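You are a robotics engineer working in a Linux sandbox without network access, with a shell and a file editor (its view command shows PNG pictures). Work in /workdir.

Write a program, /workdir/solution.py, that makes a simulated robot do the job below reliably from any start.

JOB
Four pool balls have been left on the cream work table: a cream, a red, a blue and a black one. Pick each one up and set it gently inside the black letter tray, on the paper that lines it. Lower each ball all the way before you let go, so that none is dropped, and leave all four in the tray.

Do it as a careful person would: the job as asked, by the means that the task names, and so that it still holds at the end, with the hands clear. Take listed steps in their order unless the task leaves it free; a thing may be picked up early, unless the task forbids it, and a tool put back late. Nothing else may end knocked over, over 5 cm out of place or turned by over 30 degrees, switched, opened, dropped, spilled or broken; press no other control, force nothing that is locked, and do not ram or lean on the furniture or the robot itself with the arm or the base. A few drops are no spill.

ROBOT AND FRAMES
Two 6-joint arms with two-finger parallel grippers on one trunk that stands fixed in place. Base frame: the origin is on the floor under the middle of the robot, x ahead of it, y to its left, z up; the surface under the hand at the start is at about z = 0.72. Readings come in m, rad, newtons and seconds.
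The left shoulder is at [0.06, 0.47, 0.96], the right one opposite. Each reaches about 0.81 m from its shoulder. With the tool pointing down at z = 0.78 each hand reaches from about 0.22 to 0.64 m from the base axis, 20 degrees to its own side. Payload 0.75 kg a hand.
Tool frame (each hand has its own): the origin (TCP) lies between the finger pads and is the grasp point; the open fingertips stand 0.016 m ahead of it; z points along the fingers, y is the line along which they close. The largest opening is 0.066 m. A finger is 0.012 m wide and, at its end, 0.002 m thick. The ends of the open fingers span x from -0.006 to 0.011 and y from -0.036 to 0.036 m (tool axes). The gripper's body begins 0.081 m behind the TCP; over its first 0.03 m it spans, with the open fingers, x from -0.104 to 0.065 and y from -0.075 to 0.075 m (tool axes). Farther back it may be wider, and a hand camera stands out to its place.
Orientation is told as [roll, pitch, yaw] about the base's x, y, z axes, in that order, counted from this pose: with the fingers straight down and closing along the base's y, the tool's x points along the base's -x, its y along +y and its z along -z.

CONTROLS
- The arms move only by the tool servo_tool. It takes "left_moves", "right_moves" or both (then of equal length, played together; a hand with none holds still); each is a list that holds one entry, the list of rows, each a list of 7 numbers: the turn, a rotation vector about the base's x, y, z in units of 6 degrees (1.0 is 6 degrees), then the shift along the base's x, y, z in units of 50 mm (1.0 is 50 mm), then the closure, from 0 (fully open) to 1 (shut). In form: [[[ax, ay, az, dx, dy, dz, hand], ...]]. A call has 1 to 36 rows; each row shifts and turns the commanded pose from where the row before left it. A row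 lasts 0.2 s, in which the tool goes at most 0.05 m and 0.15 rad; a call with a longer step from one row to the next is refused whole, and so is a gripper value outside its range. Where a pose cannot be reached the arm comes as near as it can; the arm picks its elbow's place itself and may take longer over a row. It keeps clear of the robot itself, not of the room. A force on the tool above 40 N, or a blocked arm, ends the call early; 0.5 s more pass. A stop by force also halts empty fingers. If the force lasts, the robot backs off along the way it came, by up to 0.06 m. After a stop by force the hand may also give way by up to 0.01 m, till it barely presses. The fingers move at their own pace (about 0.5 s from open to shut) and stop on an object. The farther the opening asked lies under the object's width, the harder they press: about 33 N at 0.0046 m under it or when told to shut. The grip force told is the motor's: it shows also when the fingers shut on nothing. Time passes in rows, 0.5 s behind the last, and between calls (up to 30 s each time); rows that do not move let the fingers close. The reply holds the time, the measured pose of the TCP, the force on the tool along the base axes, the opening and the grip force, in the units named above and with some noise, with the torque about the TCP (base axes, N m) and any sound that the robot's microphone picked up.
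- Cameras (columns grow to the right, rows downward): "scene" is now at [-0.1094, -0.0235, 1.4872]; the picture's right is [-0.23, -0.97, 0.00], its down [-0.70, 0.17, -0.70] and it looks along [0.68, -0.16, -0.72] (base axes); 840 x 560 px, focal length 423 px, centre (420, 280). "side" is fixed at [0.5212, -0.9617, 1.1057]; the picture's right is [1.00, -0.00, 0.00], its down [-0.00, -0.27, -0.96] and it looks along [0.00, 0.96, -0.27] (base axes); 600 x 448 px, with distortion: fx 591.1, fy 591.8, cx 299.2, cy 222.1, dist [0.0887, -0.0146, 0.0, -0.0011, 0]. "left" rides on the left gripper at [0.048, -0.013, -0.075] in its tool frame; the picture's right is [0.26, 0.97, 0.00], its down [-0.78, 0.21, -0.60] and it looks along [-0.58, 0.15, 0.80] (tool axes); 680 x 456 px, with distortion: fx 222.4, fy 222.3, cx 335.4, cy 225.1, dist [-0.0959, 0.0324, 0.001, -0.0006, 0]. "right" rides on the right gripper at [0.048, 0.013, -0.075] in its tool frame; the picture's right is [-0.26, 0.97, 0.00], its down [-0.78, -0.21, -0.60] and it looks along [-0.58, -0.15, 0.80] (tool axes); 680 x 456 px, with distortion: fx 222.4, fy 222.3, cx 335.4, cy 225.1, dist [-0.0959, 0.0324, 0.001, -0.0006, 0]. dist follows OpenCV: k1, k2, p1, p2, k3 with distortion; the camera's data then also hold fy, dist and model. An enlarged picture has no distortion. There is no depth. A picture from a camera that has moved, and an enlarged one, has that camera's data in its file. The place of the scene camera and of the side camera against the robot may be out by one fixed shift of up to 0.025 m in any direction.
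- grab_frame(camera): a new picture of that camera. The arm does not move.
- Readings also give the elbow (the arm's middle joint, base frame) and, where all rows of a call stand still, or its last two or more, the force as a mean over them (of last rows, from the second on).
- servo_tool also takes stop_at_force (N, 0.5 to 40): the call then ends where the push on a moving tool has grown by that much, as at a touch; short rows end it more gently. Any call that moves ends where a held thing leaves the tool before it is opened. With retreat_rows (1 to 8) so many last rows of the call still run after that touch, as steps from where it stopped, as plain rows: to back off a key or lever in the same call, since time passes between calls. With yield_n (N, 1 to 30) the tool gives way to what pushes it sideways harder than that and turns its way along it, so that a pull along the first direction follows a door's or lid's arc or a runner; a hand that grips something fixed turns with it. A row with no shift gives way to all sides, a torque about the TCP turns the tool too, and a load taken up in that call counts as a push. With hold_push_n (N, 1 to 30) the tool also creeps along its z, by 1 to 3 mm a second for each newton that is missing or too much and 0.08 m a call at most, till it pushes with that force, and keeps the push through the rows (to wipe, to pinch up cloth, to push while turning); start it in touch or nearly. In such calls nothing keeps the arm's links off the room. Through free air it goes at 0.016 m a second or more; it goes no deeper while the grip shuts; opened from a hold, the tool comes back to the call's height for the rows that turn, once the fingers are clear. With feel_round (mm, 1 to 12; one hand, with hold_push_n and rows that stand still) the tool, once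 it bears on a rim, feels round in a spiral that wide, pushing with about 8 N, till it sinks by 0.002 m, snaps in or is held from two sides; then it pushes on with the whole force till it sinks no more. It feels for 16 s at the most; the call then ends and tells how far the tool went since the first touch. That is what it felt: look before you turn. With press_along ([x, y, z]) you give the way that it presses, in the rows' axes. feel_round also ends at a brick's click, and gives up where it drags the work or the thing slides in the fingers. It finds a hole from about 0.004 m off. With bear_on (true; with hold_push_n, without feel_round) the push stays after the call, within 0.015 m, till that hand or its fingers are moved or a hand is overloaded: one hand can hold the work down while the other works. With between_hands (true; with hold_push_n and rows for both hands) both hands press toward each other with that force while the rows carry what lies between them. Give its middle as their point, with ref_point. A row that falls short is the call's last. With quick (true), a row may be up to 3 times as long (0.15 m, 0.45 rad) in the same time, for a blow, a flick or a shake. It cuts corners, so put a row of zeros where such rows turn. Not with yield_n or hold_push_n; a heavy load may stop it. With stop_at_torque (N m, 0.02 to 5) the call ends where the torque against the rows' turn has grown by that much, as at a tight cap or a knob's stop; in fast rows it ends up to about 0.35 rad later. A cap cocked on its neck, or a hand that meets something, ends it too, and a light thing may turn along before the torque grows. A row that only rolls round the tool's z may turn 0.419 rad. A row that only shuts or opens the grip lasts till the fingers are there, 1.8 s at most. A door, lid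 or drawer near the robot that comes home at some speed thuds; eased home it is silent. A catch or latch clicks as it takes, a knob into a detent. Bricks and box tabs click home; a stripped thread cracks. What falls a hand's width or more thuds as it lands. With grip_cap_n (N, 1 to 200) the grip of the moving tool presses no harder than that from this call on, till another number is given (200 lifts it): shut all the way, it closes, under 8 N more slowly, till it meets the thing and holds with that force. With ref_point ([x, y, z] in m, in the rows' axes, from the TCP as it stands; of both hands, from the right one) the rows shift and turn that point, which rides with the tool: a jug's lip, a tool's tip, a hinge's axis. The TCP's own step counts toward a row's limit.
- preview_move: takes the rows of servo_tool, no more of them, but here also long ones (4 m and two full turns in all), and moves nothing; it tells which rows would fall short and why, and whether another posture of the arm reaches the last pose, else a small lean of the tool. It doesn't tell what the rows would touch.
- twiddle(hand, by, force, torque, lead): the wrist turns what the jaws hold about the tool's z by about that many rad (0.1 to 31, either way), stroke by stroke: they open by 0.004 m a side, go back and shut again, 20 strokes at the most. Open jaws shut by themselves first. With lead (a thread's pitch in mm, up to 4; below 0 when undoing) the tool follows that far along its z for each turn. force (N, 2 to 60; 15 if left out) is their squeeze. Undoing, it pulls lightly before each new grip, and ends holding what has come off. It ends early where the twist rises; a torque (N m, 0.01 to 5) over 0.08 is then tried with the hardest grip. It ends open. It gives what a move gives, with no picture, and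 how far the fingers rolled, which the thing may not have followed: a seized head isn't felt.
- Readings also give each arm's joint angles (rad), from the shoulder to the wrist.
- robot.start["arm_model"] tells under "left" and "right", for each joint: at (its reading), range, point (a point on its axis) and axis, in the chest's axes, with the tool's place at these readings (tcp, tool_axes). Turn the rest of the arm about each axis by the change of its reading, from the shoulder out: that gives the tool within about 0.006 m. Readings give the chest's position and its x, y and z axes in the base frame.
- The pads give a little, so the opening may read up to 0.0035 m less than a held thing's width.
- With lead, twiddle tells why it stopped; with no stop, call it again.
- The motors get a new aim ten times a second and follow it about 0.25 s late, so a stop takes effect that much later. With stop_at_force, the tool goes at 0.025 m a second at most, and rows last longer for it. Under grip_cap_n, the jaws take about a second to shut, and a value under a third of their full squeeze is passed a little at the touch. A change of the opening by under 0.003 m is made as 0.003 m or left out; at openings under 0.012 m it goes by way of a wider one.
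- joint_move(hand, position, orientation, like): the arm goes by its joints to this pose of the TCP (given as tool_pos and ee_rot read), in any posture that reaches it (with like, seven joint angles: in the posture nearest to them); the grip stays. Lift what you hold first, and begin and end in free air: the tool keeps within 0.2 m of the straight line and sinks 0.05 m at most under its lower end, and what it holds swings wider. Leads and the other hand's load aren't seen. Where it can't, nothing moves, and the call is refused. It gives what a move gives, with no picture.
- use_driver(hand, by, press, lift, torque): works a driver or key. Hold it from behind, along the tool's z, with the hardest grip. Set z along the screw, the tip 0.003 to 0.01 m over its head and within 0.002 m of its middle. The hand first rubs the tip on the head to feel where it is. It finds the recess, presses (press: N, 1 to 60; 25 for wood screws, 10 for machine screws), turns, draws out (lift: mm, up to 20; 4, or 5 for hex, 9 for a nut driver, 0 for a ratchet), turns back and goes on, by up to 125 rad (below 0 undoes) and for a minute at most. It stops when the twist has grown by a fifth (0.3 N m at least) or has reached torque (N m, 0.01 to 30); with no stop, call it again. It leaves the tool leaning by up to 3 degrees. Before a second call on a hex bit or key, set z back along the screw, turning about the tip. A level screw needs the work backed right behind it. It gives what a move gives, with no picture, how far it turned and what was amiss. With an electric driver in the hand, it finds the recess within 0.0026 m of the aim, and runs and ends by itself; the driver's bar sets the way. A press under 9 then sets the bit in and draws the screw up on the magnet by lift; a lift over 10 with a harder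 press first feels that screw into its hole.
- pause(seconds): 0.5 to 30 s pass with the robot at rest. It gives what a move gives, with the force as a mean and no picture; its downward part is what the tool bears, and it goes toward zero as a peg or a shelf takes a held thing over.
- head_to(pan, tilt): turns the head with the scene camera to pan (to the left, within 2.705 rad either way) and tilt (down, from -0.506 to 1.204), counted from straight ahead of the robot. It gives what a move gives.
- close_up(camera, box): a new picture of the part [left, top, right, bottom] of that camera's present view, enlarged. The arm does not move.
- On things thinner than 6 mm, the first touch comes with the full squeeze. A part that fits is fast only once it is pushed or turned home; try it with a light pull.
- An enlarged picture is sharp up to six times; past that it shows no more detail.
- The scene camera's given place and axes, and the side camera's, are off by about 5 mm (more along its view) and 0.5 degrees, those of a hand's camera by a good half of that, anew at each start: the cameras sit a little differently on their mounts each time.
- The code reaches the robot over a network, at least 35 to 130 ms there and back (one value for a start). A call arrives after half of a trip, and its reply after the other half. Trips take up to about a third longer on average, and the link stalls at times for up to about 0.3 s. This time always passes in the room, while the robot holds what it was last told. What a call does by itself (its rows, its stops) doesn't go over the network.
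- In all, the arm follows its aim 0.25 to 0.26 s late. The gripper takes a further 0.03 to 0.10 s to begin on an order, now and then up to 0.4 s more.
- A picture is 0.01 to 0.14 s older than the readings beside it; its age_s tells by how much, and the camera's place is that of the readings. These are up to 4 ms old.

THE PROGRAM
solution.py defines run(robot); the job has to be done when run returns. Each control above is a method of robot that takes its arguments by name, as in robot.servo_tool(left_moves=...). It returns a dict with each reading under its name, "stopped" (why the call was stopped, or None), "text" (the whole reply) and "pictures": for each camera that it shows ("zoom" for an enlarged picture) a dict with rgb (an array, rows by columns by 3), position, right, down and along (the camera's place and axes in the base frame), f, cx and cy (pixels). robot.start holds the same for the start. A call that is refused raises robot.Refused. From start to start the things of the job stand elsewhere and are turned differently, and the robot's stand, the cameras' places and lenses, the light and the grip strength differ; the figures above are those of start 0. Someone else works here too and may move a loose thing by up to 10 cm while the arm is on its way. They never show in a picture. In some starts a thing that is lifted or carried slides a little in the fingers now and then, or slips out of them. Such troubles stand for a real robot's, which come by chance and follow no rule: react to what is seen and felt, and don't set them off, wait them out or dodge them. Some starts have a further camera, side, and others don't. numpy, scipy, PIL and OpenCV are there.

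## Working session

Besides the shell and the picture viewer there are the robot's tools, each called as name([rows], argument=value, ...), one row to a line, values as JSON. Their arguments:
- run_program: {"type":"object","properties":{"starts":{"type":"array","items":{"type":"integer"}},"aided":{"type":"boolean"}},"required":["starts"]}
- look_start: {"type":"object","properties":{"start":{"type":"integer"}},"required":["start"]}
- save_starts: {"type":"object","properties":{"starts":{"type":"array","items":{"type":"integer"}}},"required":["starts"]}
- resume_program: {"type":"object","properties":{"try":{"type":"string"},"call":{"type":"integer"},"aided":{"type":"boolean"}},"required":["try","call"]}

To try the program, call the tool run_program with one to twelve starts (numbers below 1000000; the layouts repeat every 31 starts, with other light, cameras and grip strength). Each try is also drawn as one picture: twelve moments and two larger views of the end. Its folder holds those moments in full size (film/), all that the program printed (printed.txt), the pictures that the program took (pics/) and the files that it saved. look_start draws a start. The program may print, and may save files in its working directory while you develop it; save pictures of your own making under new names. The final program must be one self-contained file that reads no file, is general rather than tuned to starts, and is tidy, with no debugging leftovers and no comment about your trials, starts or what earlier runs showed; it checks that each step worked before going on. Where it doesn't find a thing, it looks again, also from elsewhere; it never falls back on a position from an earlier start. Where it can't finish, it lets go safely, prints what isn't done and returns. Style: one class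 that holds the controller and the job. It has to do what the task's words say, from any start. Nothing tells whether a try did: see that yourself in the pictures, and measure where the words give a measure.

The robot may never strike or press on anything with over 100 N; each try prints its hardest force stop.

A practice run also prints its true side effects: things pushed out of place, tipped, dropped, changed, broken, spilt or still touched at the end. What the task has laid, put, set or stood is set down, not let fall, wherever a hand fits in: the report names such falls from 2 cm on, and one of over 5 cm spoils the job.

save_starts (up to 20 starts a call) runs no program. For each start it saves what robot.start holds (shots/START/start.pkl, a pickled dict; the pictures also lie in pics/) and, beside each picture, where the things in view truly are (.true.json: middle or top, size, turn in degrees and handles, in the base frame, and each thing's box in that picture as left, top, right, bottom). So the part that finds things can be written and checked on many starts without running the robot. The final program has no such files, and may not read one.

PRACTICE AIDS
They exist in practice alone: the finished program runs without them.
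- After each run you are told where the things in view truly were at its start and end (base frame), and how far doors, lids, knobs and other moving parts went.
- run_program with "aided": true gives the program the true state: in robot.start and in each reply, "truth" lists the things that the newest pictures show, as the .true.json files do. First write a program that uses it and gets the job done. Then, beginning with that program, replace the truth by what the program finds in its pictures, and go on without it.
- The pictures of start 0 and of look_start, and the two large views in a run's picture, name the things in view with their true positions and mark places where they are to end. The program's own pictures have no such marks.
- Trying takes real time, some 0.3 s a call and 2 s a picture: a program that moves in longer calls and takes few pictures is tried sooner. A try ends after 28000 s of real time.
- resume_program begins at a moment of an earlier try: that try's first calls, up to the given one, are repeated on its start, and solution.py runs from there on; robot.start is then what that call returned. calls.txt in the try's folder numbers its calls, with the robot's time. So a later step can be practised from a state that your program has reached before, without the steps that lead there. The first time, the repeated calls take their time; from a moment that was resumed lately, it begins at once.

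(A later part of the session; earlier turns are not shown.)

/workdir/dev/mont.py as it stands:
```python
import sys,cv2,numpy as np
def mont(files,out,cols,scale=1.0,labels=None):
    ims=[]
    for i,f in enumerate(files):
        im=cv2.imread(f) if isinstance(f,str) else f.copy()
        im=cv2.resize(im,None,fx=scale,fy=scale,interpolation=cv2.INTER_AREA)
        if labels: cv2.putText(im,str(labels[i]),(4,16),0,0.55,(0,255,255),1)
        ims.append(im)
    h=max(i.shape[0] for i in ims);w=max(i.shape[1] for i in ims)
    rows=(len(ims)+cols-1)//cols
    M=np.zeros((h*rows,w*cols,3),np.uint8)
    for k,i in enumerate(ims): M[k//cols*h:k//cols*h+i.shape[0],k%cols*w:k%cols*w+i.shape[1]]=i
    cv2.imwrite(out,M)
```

View /workdir/dev/m1.png

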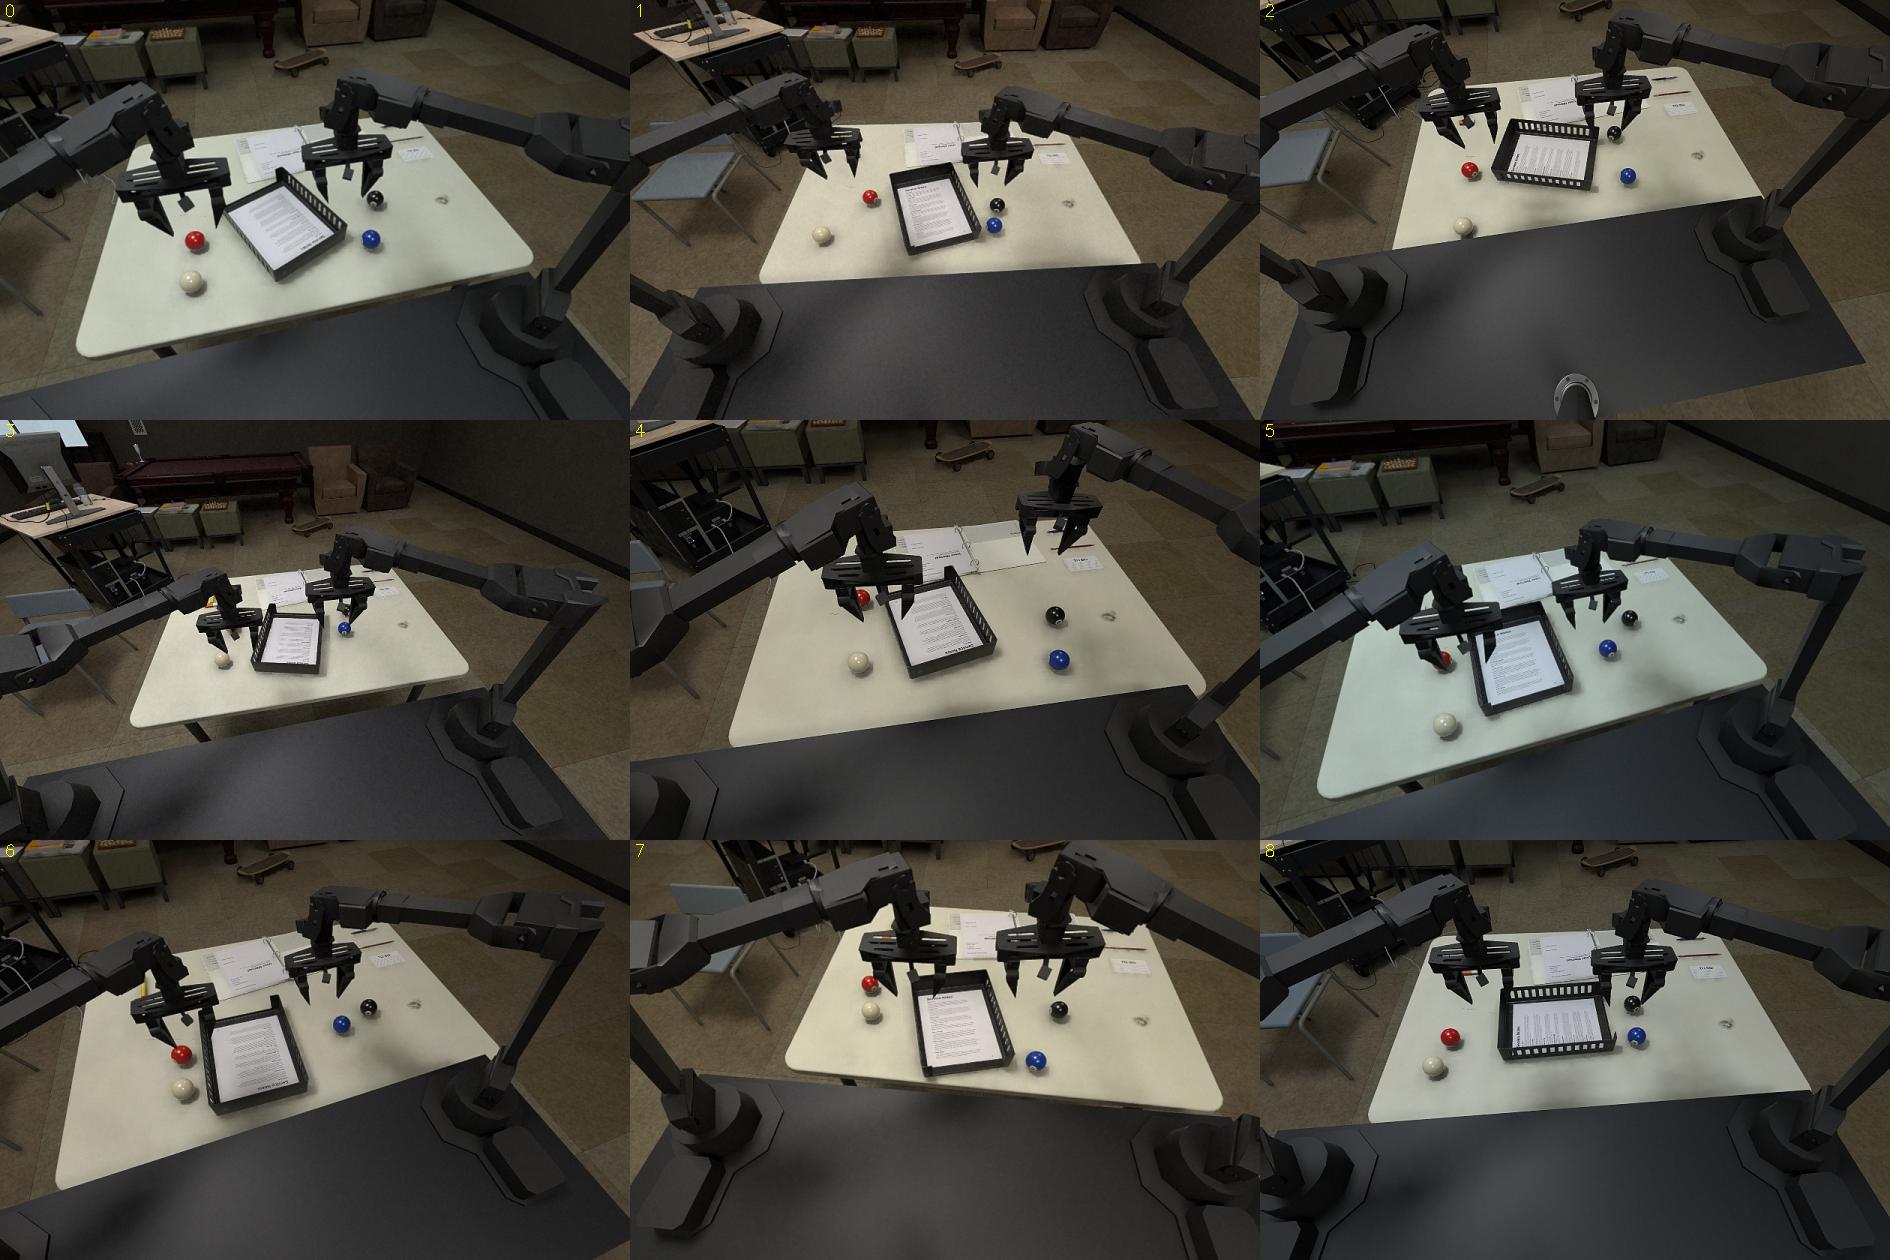

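View /workdir/dev/m2.png

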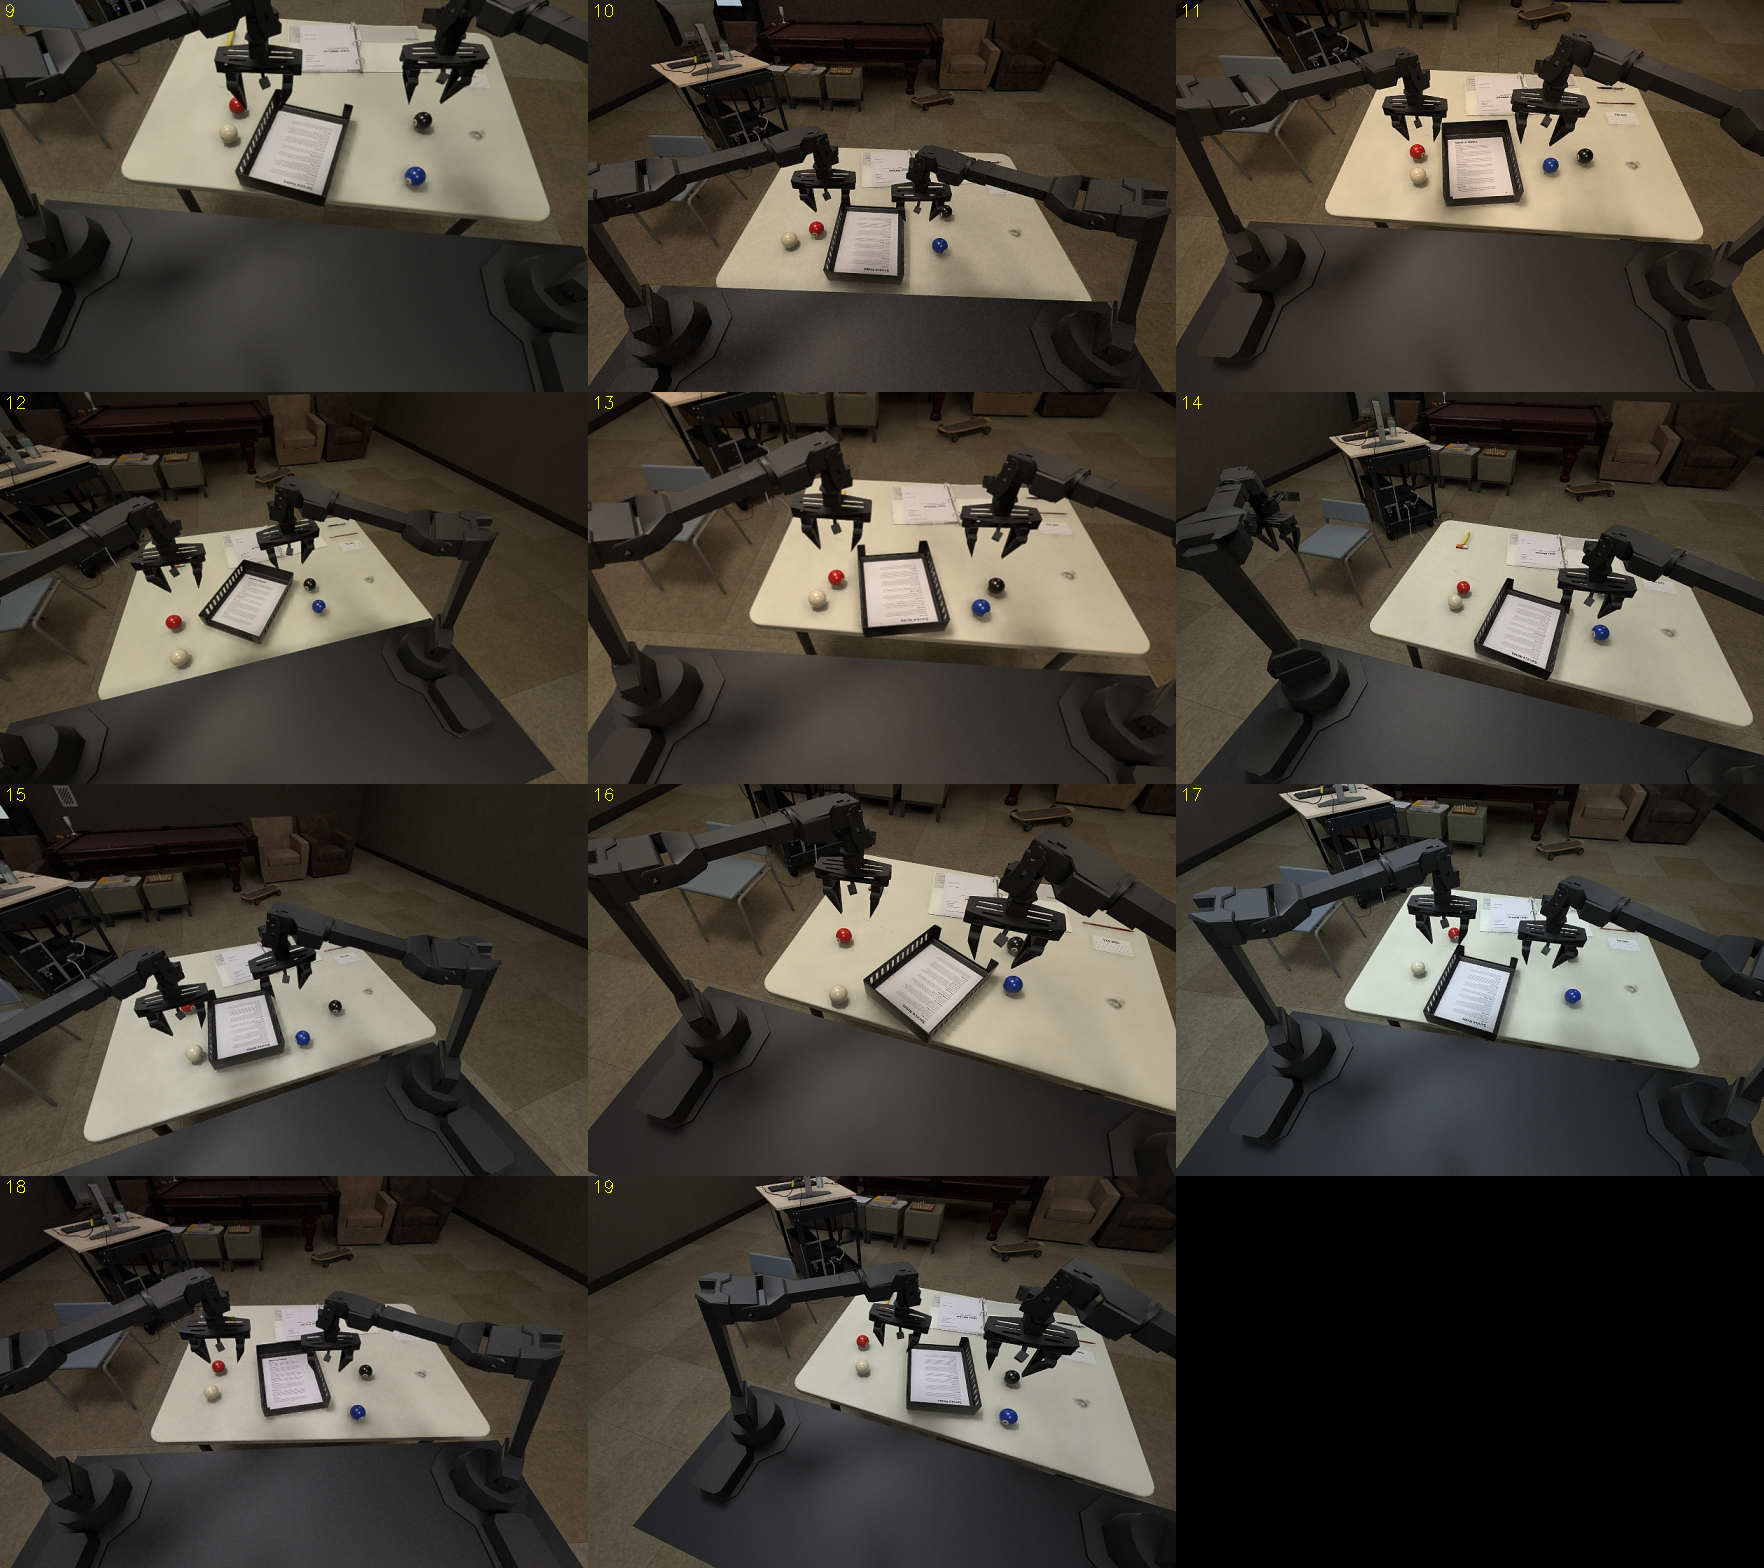

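```bash
cd /workdir; cat > dev/base.py <<'E'
import numpy as np, cv2, pickle, time
from scipy.spatial.transform import Rotation as Rot
DOWN=np.diag([-1.,1.,-1.])
def pose(r,h):
    return np.array(r[h+'_tool_pos']), Rot.from_euler('xyz',r[h+'_ee_rot']).as_matrix()@DOWN
def rows(dp,dR,grip,step=0.04,astep=0.13,still=0):
    rv=Rot.from_matrix(dR).as_rotvec()
    n=max(1,int(np.ceil(max(np.linalg.norm(dp)/step,np.linalg.norm(rv)/astep))))
    row=list(map(float,list(rv/n/np.radians(6))+list(np.array(dp)/n/0.05)+[grip]))
    return [row]*n+[[0,0,0,0,0,0,grip]]*still
E
cat dev/base.py > solution.py; cat >> solution.py <<'E'
def run(robot):
    r=robot.start
    print(r.keys())
    log=[]
    def mv(h,dp,rv=(0,0,0),g=0,still=0,**k):
        r=robot.servo_tool(**{h+'_moves':[rows(np.array(dp,float),Rot.from_rotvec(rv).as_matrix(),g,still=still)]},**k)
        print(h,dp,rv,g,'->',r['time_s'],r[h+'_tool_pos'],r[h+'_ee_rot'],r[h+'_ft_force'],r[h+'_grip_width'],r['stopped'],list(r.get('pictures',{})))
        return r
    p,R=pose(r,'right')
    r=mv('right',np.array([0.5,-0.55,0.93])-p)
    print(r['text']); print(r.keys())
    def zoom(r):
        g=robot.grab_frame(camera='side'); c=g['pictures']['side']
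        p,R=pose(r,'right'); d=p+[0,0,0.07]-c['position']
        u=c['cx']+c['f']*d@c['right']/(d@c['along']); v=c['cy']+c['f']*d@c['down']/(d@c['along'])
        log.append((r,g))
    zoom(r)
    r=mv('right',[0,0,0],(0,0,np.pi/2),still=2); zoom(r)
    r=mv('right',[0,0,0],(0,0,-np.pi/2),still=2)
    for i in range(3): r=mv('right',[0,0,0])
    for ax in range(3):
        for s in (0.002,0.002,0.002,0.002,0.002,-0.002,-0.002,-0.002,-0.002,-0.002):
            d=[0,0,0]; d[ax]=s
            r=mv('right',d)
    for g in (0.05,0.1,0.13,0.2,0.5,1,0):
        r=mv('right',[0,0,0],g=g,still=2)
        log.append((r,robot.grab_frame(camera='right')))
    pv=robot.preview_move(right_moves=[[[0,0,0,6,0,-3,0]]]); print(pv)
    g=robot.grab_frame(camera='scene'); print({k:v for k,v in g.items() if k!='pictures'})
    g=robot.head_to(pan=0,tilt=0.85); print({k:v for k,v in g.items() if k!='pictures'},list(g.get('pictures',{})))
    g=robot.close_up(camera='scene',box=[280,180,560,380]); print({k:v for k,v in g.items() if k!='pictures'},{k:(v if k!='rgb' else v.shape) for k,v in g['pictures']['zoom'].items()})
    g=robot.close_up(camera='right',box=[240,100,440,300]); print({k:(v if k!='rgb' else v.shape) for k,v in g['pictures']['zoom'].items()})
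    pickle.dump(log,open('log.pkl','wb'))
E
```

```text
(no output)
```

run_program(starts=[0], aided=true)

```text
start 0: the program ran to its end; ended at 49 s after 57 calls; force stops 0; side effects: none; picture: runs/002_start0/film.png
truly, at the start (base frame, m): cue ball middle [0.398, 0.187, 0.749], turned 40.0 degrees; letter tray middle [0.561, -0.071, 0.752], turned 114.0 degrees; pool ball middle [0.533, 0.178, 0.749], turned -88.0 degrees; pool ball middle [0.417, -0.314, 0.749], turned 84.0 degrees; pool ball middle [0.572, -0.388, 0.749], turned 147.0 degrees; loose sheet middle [0.561, -0.071, 0.724], its own corners [[0.732, -0.113, 0.724], [0.645, 0.084, 0.724], [0.39, -0.029, 0.724], [0.477, -0.226, 0.724]], 100% lying open
truly, at the end (base frame, m): cue ball middle [0.398, 0.187, 0.749], turned 40.0 degrees; letter tray middle [0.561, -0.071, 0.752], turned 114.0 degrees; pool ball middle [0.533, 0.178, 0.749], turned -88.0 degrees; pool ball middle [0.417, -0.314, 0.749], turned 84.0 degrees; pool ball middle [0.572, -0.388, 0.749], turned 147.0 degrees; record card middle [0.8, -0.65, 0.721], turned -90.0 degrees
 -0.0, 0.9598], 'chest axes': [[1.0, 0.0, 0.0], [0.0, 1.0, 0.0], [0.0, 0.0, 1.0]], 'head pan, tilt': [-0.002, 0.85], 'truth': [{'name': 'cue ball', 'centre': [0.398, 0.187, 0.749], 'size': [0.057, 0.057, 0.057], 'yaw': 40.0, 'tilt': 0, 'foot_top_z': [0.72, 0.777]}, {'name': 'letter tray', 'centre': [0.561, -0.071, 0.752], 'size': [0.255, 0.345, 0.065], 'yaw': 114.0, 'tilt': 0, 'foot_top_z': [0.72, 0.785]}, {'name': 'pool ball', 'centre': [0.533, 0.178, 0.749], 'size': [0.057, 0.057, 0.057], 'yaw': -88.0, 'tilt': 0, 'foot_top_z': [0.72, 0.777]}, {'name': 'pool ball', 'centre': [0.417, -0.314, 0.749], 'size': [0.057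, 0.057, 0.057], 'yaw': 84.0, 'tilt': 0, 'foot_top_z': [0.72, 0.777]}, {'name': 'pool ball', 'centre': [0.572, -0.388, 0.749], 'size': [0.057, 0.057, 0.057], 'yaw': 147.0, 'tilt': 0, 'foot_top_z': [0.72, 0.777]}, {'name': 'record card', 'centre': [0.8, -0.65, 0.721], 'size': [0.127, 0.076, 0.002], 'yaw': -90.0, 'tilt': 0, 'foot_top_z': [0.72, 0.722]}]} []
{'stopped': None, 'text': '2.80 times; it has an f, cx and cy of its own', '2.80 times; it has an f, cx and cy of its own': '', 'truth': [{'name': 'cue ball', 'centre': [0.398, 0.187, 0.749], 'size': [0.057, 0.057, 0.057], 'yaw': 40.0, 'tilt': 0, 'foot_top_z': [0.72, 0.777]}, {'name': 'letter tray', 'centre': [0.561, -0.071, 0.752], 'size': [0.255, 0.345, 0.065], 'yaw': 114.0, 'tilt': 0, 'foot_top_z': [0.72, 0.785]}, {'name': 'pool ball', 'centre': [0.533, 0.178, 0.749], 'size': [0.057, 0.057, 0.057], 'yaw': -88.0, 'tilt': 0, 'foot_top_z': [0.72, 0.777]}, {'name': 'pool ball', 'centre': [0.417, -0.314, 0.749], 'size': [0.057, 0.057, 0.057], 'yaw': 84.0, 'tilt': 0, 'foot_top_z': [0.72, 0.777]}, {'name': 'pool ball', 'centre': [0.572, -0.388, 0.749], 'size': [0.057, 0.057, 0.057], 'yaw': 147.0, 'tilt': 0, 'foot_top_z': [0.72, 0.777]}, {'name': 'record card', 'centre': [0.8, -0.65, 0.721], 'size': [0.127, 0.076, 0.002], 'yaw': -90.0, 'tilt': 0, 'foot_top_z': [0.72, 0.722]}]} {'position': array([-1.1010e-01, -1.0000e-04,  1.4823e+00]), 'right': array([-0.001, -1.   ,  0.   ]), 'down': array([-0.7518,  0.0008, -0.6594]), 'along': array([ 6.594e-01, -7.000e-04, -7.518e-01]), 'f': 1185.0, 'cx': 420.0, 'cy': 280.0, 'age_s': 0.042, 'rgb': (560, 840, 3)}
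{'position': array([ 0.4527, -0.5376,  1.0008]), 'right': array([0.2539, 0.9672, 0.0021]), 'down': array([ 0.7899, -0.2086,  0.5766]), 'along': array([ 0.5581, -0.1448, -0.817 ]), 'f': 485.4, 'cx': 328.8, 'cy': 286.9, 'age_s': 0.037, 'rgb': (455, 680, 3)}
```

```bash
cd /workdir/runs/002_start0; ls . pics | head -60; cut -c1-420 printed.txt | head -90
```

```text
.:
calls.txt
film
film.png
log.pkl
pics
printed.txt
solution.py

pics:
000_left.json
000_left.png
000_right.json
000_right.png
000_scene.json
000_scene.png
000_side.json
000_side.png
002_side.json
002_side.png
005_side.json
005_side.png
046_right.json
046_right.png
048_right.json
048_right.png
051_right.json
051_right.png
053_right.json
053_right.png
055_right.json
055_right.png
058_right.json
058_right.png
060_right.json
060_right.png
062_scene.json
062_scene.png
064_zoom.json
064_zoom.png
065_zoom.json
065_zoom.png
dict_keys(['stopped', 'text', 'time_s', 'left_tool_pos', 'left_ee_rot', 'left_ft_force', 'left_ft_torque', 'left_grip_width', 'left_gripper_force', 'left_joint angles', 'left_elbow', 'right_tool_pos', 'right_ee_rot', 'right_ft_force', 'right_ft_torque', 'right_grip_width', 'right_gripper_force', 'right_joint angles', 'right_elbow', 'chest position', 'chest axes', 'head pan, tilt', 'truth', 'pictures', 'arm_model'])
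right [ 0.1918 -0.3756 -0.1343] (0, 0, 0) 0 -> 3.0 [0.4953, -0.5474, 0.931] [0.007, 0.014, 0.002] [-14.7, 2.5, -1.4] 0.0659 None []
time_s: 3.0
left_tool_pos: [0.2767, 0.0873, 1.0824]
left_ee_rot: [0.011, 0.007, -0.002]
left_ft_force: [3.1, -6.0, 4.6]
left_ft_torque: [0.31, 0.25, -0.03]
left_grip_width: 0.0659
left_gripper_force: 0.1
left_joint angles: [1.056, 0.307, 0.0, 1.084, 0.002, 1.765, 1.052]
left_elbow: [0.1331, 0.3419, 1.2279]
right_tool_pos: [0.4953, -0.5474, 0.931]
right_ee_rot: [0.007, 0.014, 0.002]
right_ft_force: [-14.7, 2.5, -1.4]
right_ft_torque: [-0.07, 0.15, -0.01]
right_grip_width: 0.0659
right_gripper_force: 0.1
right_joint angles: [-0.178, 0.351, 0.0, 1.527, 0.003, 1.279, -0.182]
right_elbow: [0.2169, -0.4982, 1.2212]
right joints allow a turn about the tool's z of: [3.142, -2.793]
chest position: [-0.0, -0.0, 0.9598]
chest axes: [[1.0, 0.0, 0.0], [0.0, 1.0, 0.0], [0.0, 0.0, 1.0]]
head pan, tilt: [-0.236, 0.801]
dict_keys(['stopped', 'text', 'time_s', 'left_tool_pos', 'left_ee_rot', 'left_ft_force', 'left_ft_torque', 'left_grip_width', 'left_gripper_force', 'left_joint angles', 'left_elbow', 'right_tool_pos', 'right_ee_rot', 'right_ft_force', 'right_ft_torque', 'right_grip_width', 'right_gripper_force', 'right_joint angles', 'right_elbow', "right joints allow a turn about the tool's z of", 'chest position', 'chest axes', 'he
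right [0, 0, 0] (0, 0, 1.5707963267948966) 0 -> 6.7 [0.4972, -0.5501, 0.9309] [0.019, -0.005, 1.562] [-8.1, 0.9, 0.6] 0.0659 None []
right [0, 0, 0] (0, 0, -1.5707963267948966) 0 -> 10.4 [0.4993, -0.5496, 0.9298] [0.009, 0.01, 0.005] [6.8, -1.8, 4.6] 0.0659 None []
right [0, 0, 0] (0, 0, 0) 0 -> 11.2 [0.4992, -0.5496, 0.9297] [0.009, 0.01, 0.005] [5.5, -1.0, 4.1] 0.0659 None []
right [0, 0, 0] (0, 0, 0) 0 -> 12.0 [0.4991, -0.5496, 0.9295] [0.009, 0.01, 0.005] [4.9, -1.0, 2.9] 0.0659 None []
right [0, 0, 0] (0, 0, 0) 0 -> 12.8 [0.499, -0.5496, 0.9294] [0.009, 0.012, 0.005] [5.2, -1.5, 4.0] 0.0659 None []
right [0.002, 0, 0] (0, 0, 0) 0 -> 13.6 [0.4989, -0.5496, 0.9293] [0.009, 0.012, 0.005] [-7.1, 1.7, -0.3] 0.0659 None []
right [0.002, 0, 0] (0, 0, 0) 0 -> 14.4 [0.5008, -0.55, 0.9307] [0.007, 0.007, 0.006] [-16.3, 2.4, -2.1] 0.0659 None []
right [0.002, 0, 0] (0, 0, 0) 0 -> 15.2 [0.5027, -0.5503, 0.9309] [0.007, 0.007, 0.004] [-15.7, 2.0, -3.2] 0.0659 None []
right [0.002, 0, 0] (0, 0, 0) 0 -> 16.0 [0.5043, -0.5505, 0.931] [0.007, 0.007, 0.004] [-15.1, 2.4, -3.0] 0.0659 None []
right [0.002, 0, 0] (0, 0, 0) 0 -> 16.8 [0.5062, -0.5507, 0.9313] [0.007, 0.007, 0.004] [-16.3, 2.3, -3.1] 0.0659 None []
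right [-0.002, 0, 0] (0, 0, 0) 0 -> 17.6 [0.5063, -0.5507, 0.9313] [0.007, 0.007, 0.004] [-5.6, -0.2, 0.5] 0.0659 None []
right [-0.002, 0, 0] (0, 0, 0) 0 -> 18.4 [0.5055, -0.5508, 0.9297] [0.009, 0.01, 0.003] [6.8, -0.5, 4.1] 0.0659 None []
right [-0.002, 0, 0] (0, 0, 0) 0 -> 19.2 [0.5029, -0.5502, 0.9265] [0.009, 0.017, 0.004] [10.8, -0.8, 2.3] 0.0659 None []
right [-0.002, 0, 0] (0, 0, 0) 0 -> 20.1 [0.5013, -0.5497, 0.9244] [0.01, 0.023, 0.003] [12.9, -3.3, 2.1] 0.0659 None []
right [-0.002, 0, 0] (0, 0, 0) 0 -> 20.9 [0.4993, -0.5494, 0.9217] [0.011, 0.028, 0.004] [15.2, -2.3, 0.1] 0.0659 None []
right [0, 0.002, 0] (0, 0, 0) 0 -> 21.7 [0.498, -0.5491, 0.9205] [0.012, 0.031, 0.003] [17.0, -3.4, 0.6] 0.0659 None []
right [0, 0.002, 0] (0, 0, 0) 0 -> 22.5 [0.4984, -0.5474, 0.9205] [0.012, 0.031, 0.001] [15.5, -4.7, 0.8] 0.0659 None []
right [0, 0.002, 0] (0, 0, 0) 0 -> 23.3 [0.4986, -0.5448, 0.9205] [0.012, 0.031, 0.001] [14.1, -3.8, 0.9] 0.0659 None []
right [0, 0.002, 0] (0, 0, 0) 0 -> 24.1 [0.498, -0.5432, 0.9194] [0.012, 0.035, 0.002] [18.7, -4.2, -0.1] 0.0659 None []
right [0, 0.002, 0] (0, 0, 0) 0 -> 24.9 [0.4981, -0.5417, 0.9194] [0.012, 0.035, 0.002] [16.0, -2.8, -2.0] 0.0659 None []
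right [0, -0.002, 0] (0, 0, 0) 0 -> 25.7 [0.498, -0.5417, 0.9194] [0.012, 0.035, 0.002] [12.3, -1.3, -1.7] 0.0659 None []
right [0, -0.002, 0] (0, 0, 0) 0 -> 26.5 [0.4978, -0.5424, 0.9195] [0.012, 0.033, 0.002] [14.5, -0.7, -1.4] 0.0659 None []
right [0, -0.002, 0] (0, 0, 0) 0 -> 27.3 [0.4974, -0.5444, 0.9198] [0.012, 0.033, 0.002] [6.4, -0.5, -3.4] 0.0659 None []
right [0, -0.002, 0] (0, 0, 0) 0 -> 28.1 [0.497, -0.5459, 0.9197] [0.012, 0.033, 0.004] [5.6, -0.4, -2.9] 0.0659 None []
right [0, -0.002, 0] (0, 0, 0) 0 -> 28.9 [0.4969, -0.5477, 0.92] [0.012, 0.033, 0.004] [3.8, 0.0, -3.5] 0.0659 None []
right [0, 0, 0.002] (0, 0, 0) 0 -> 29.7 [0.4966, -0.5485, 0.9201] [0.012, 0.033, 0.004] [1.4, 0.1, -6.1] 0.0659 None []
right [0, 0, 0.002] (0, 0, 0) 0 -> 30.5 [0.496, -0.5482, 0.9213] [0.012, 0.037, 0.002] [-2.2, 0.8, -7.8] 0.0659 None []
right [0, 0, 0.002] (0, 0, 0) 0 -> 31.4 [0.4964, -0.5483, 0.9228] [0.012, 0.037, 0.002] [-1.7, 1.0, -6.7] 0.0659 None []
right [0, 0, 0.002] (0, 0, 0) 0 -> 32.1 [0.496, -0.5485, 0.9236] [0.014, 0.04, 0.002] [-1.5, 0.8, -8.6] 0.0659 None []
right [0, 0, 0.002] (0, 0, 0) 0 -> 33.0 [0.4961, -0.5485, 0.9259] [0.012, 0.04, 0.002] [3.3, 0.0, -7.5] 0.0659 None []
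right [0, 0, -0.002] (0, 0, 0) 0 -> 33.8 [0.4962, -0.5486, 0.9261] [0.012, 0.038, 0.002] [6.5, -1.1, -3.7] 0.0659 None []
right [0, 0, -0.002] (0, 0, 0) 0 -> 34.6 [0.4968, -0.5488, 0.926] [0.012, 0.035, 0.002] [9.9, -1.3, -1.8] 0.0659 None []
right [0, 0, -0.002] (0, 0, 0) 0 -> 35.4 [0.4977, -0.5491, 0.9262] [0.012, 0.031, 0.002] [9.7, -1.9, 0.0] 0.0659 None []
right [0, 0, -0.002] (0, 0, 0) 0 -> 36.2 [0.4989, -0.5492, 0.9262] [0.011, 0.024, 0.002] [12.4, -2.5, 1.0] 0.0659 None []
right [0, 0, -0.002] (0, 0, 0) 0 -> 37.0 [0.4989, -0.5493, 0.9244] [0.011, 0.022, 0.002] [13.0, -2.0, 1.7] 0.0659 None []
right [0, 0, 0] (0, 0, 0) 0.05 -> 38.2 [0.4985, -0.5493, 0.9239] [0.009, 0.022, 0.002] [3.7, -0.3, -0.9] 0.063 None []
right [0, 0, 0] (0, 0, 0) 0.1 -> 39.5 [0.4984, -0.5494, 0.924] [0.009, 0.022, 0.002] [2.7, -0.1, -0.8] 0.059 None []
right [0, 0, 0] (0, 0, 0) 0.13 -> 40.8 [0.4984, -0.5493, 0.9241] [0.009, 0.022, 0.002] [3.0, -0.6, -1.8] 0.059 None []
right [0, 0, 0] (0, 0, 0) 0.2 -> 42.3 [0.4985, -0.5494, 0.9242] [0.009, 0.022, 0.002] [2.4, -0.8, -1.5] 0.0529 None []
right [0, 0, 0] (0, 0, 0) 0.5 -> 43.9 [0.4985, -0.5494, 0.9243] [0.009, 0.022, 0.002] [4.3, -0.4, -1.9] 0.033 None []
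right [0, 0, 0] (0, 0, 0) 1 -> 45.4 [0.4984, -0.5494, 0.9243] [0.009, 0.022, 0.002] [2.5, -0.4, -1.0] 0.0 None []
right [0, 0, 0] (0, 0, 0) 0 -> 47.1 [0.4983, -0.5494, 0.9244] [0.009, 0.022, 0.003] [4.2, -0.5, -2.1] 0.0659 None []
{'stopped': None, 'text': 'right hand would fall short: row 1 (row 1: joint 2 at its end (1 is at the shoulder); short by 0.164 m and 0.0 rad; no clear posture reaches the last pose from here)', 'right hand would fall short': 'row 1 (row 1: joint 2 at its end (1 is at the shoulder); short by 0.164 m and 0.0 rad; no clear posture reaches the last pose from here)', 'truth': [{'name': 'cue ball', 'centre': [0.398, 0.187
{'stopped': None, 'text': 'taken', 'taken': '', 'truth': [{'name': 'cue ball', 'centre': [0.398, 0.187, 0.749], 'size': [0.057, 0.057, 0.057], 'yaw': 40.0, 'tilt': 0, 'foot_top_z': [0.72, 0.777]}, {'name': 'letter tray', 'centre': [0.561, -0.071, 0.752], 'size': [0.255, 0.345, 0.065], 'yaw': 114.0, 'tilt': 0, 'foot_top_z': [0.72, 0.785]}, {'name': 'pool ball', 'centre': [0.533, 0.178, 0.749], 'size': [0.057, 0.057, 0
{'stopped': None, 'text': 'time_s: 48.6\nleft_tool_pos: [0.2764, 0.0876, 1.0824]\nleft_ee_rot: [0.009, 0.005, -0.002]\nleft_ft_force: [1.3, -0.9, 0.2]\nleft_ft_torque: [0.01, 0.01, 0.01]\nleft_grip_width: 0.0659\nleft_gripper_force: 0.0\nleft_joint angles: [1.056, 0.304, 0.0, 1.087, 0.0, 1.761, 1.052]\nleft_elbow: [0.1319, 0.3419, 1.2282]\nright_tool_pos: [0.4983, -0.5494, 0.9245]\nright_ee_rot: [0.009, 0.022, 0.003]
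{'stopped': None, 'text': '2.80 times; it has an f, cx and cy of its own', '2.80 times; it has an f, cx and cy of its own': '', 'truth': [{'name': 'cue ball', 'centre': [0.398, 0.187, 0.749], 'size': [0.057, 0.057, 0.057], 'yaw': 40.0, 'tilt': 0, 'foot_top_z': [0.72, 0.777]}, {'name': 'letter tray', 'centre': [0.561, -0.071, 0.752], 'size': [0.255, 0.345, 0.065], 'yaw': 114.0, 'tilt': 0, 'foot_top_z': [0.72, 0.785]},
{'position': array([ 0.4527, -0.5376,  1.0008]), 'right': array([0.2539, 0.9672, 0.0021]), 'down': array([ 0.7899, -0.2086,  0.5766]), 'along': array([ 0.5581, -0.1448, -0.817 ]), 'f': 485.4, 'cx': 328.8, 'cy': 286.9, 'age_s': 0.037, 'rgb': (455, 680, 3)}
```

```bash
cd /workdir/dev; python3 -c "
from mont import *
import cv2,numpy as np
d='../runs/002_start0/pics/'
def br(f,g=0.5):
    im=cv2.imread(d+f); return (255*(im/255.)**g).astype(np.uint8)
mont([br('002_side.png'),br('005_side.png'),br('060_right.png'),br('058_right.png')],'m1.png',2,1.3)
"
```

```text
(no output)
```

View /workdir/dev/m1.png

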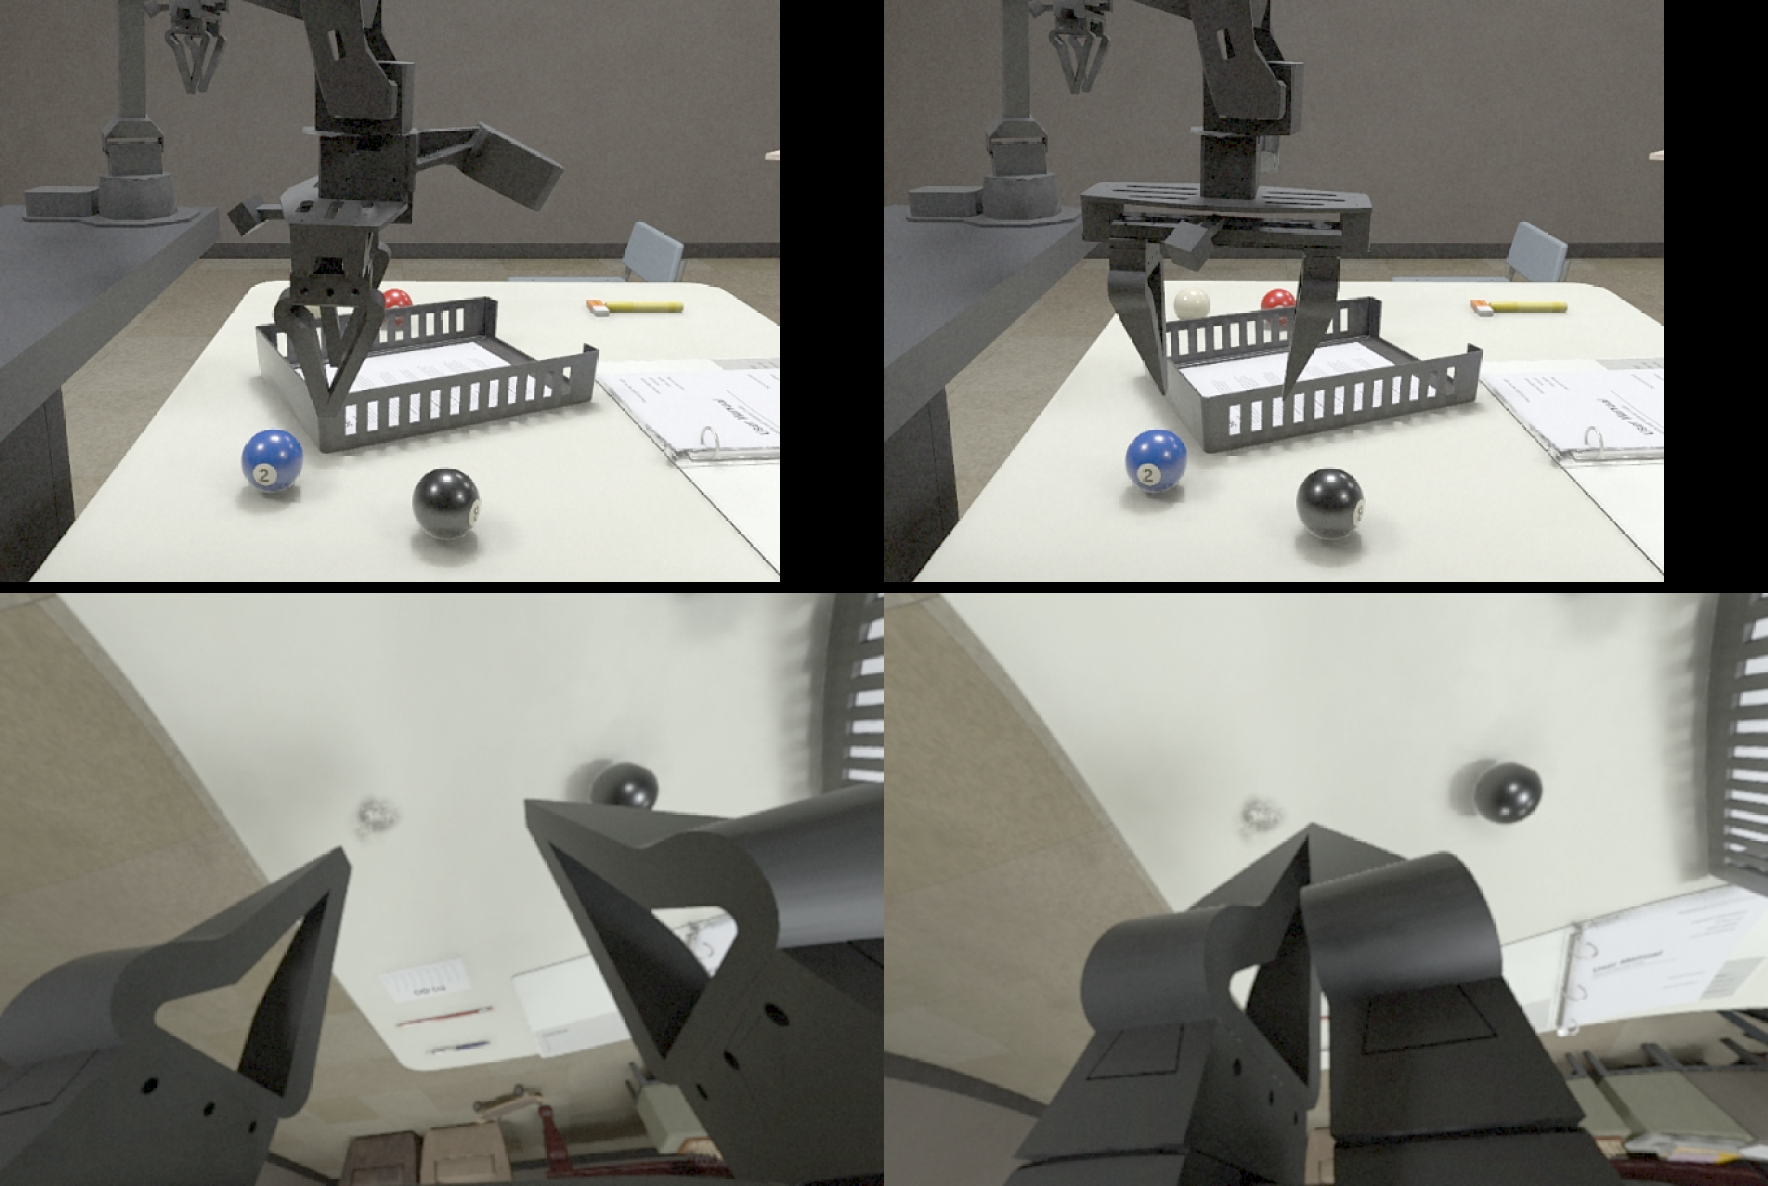

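```bash
cd /workdir; cat dev/base.py > solution.py; cat >> solution.py <<'E'
def orient(a,t): return Rot.from_euler('yz',[-t,a]).as_matrix()@DOWN
def run(robot):
    S={'r':robot.start}
    log=[]
    truth=robot.start['truth']
    def go(h,p,R,g=0):
        p0,R0=pose(S['r'],h)
        S['r']=robot.servo_tool(**{h+'_moves':[rows(np.array(p)-p0,R@R0.T,g,still=1)]})
        if S['r']['stopped']: print(S['r']['stopped'])
    def shot(cam,tag,box=None):
        g=robot.grab_frame(camera=cam) if box is None else robot.close_up(camera=cam,box=box)
        c=list(g['pictures'].values())[0]
        c=dict(c); c['rgb']=cv2.imencode('.png',c['rgb'])[1]
        log.append(dict(tag=tag,cam=cam,pic=c,truth=g['truth'],r={k:v for k,v in S['r'].items() if k not in('pictures','truth','arm_model')}))
        return g
    sg={'left':1,'right':-1}
    for h in sg: go(h,[0.36,0.5*sg[h],1.0],orient(0,0))
    S['r']=robot.head_to(pan=0,tilt=0.85)
    g=shot('scene','park'); f=g['pictures']['scene']['f']
    w=0.72*f
    shot('scene','parkzoom',[int(420-w),int(280-w*2/3),int(420+w),int(280+w*2/3)])
    truth=g['truth']
    tray=[t for t in truth if 'tray' in t['name']][0]
    for h in sg:
        sh=np.array([0.06,0.47*sg[h],0.96])
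        for b in [t for t in truth if 'ball' in t['name'] and t['centre'][1]*sg[h]>0]+[tray]:
            c=np.array(b['centre']); 
            if b is tray: c=c+np.array([-0.04,0.05*sg[h],0])
            d=c-sh; a=np.arctan2(d[1],d[0])
            for t in np.radians(np.arange(0,60,2)):
                R=orient(a,t)
                if np.linalg.norm(d-0.2*R[:,2])<0.58: break
            for k in (0.16,0.11,0.07) if b is not tray else (0.16,0.10):
                go(h,c-k*R[:,2],R)
                shot(h,(b['name'],k,c.tolist(),t))
            if b is tray: shot('scene','over',[int(420-w),int(280-w*2/3),int(420+w),int(280+w*2/3)])
            go(h,c-0.16*R[:,2]+[0,0,0.02],R)
        go(h,[0.36,0.5*sg[h],1.0],orient(0,0))
    pickle.dump(log,open('log.pkl','wb'))
E
```

```text
(no output)
```

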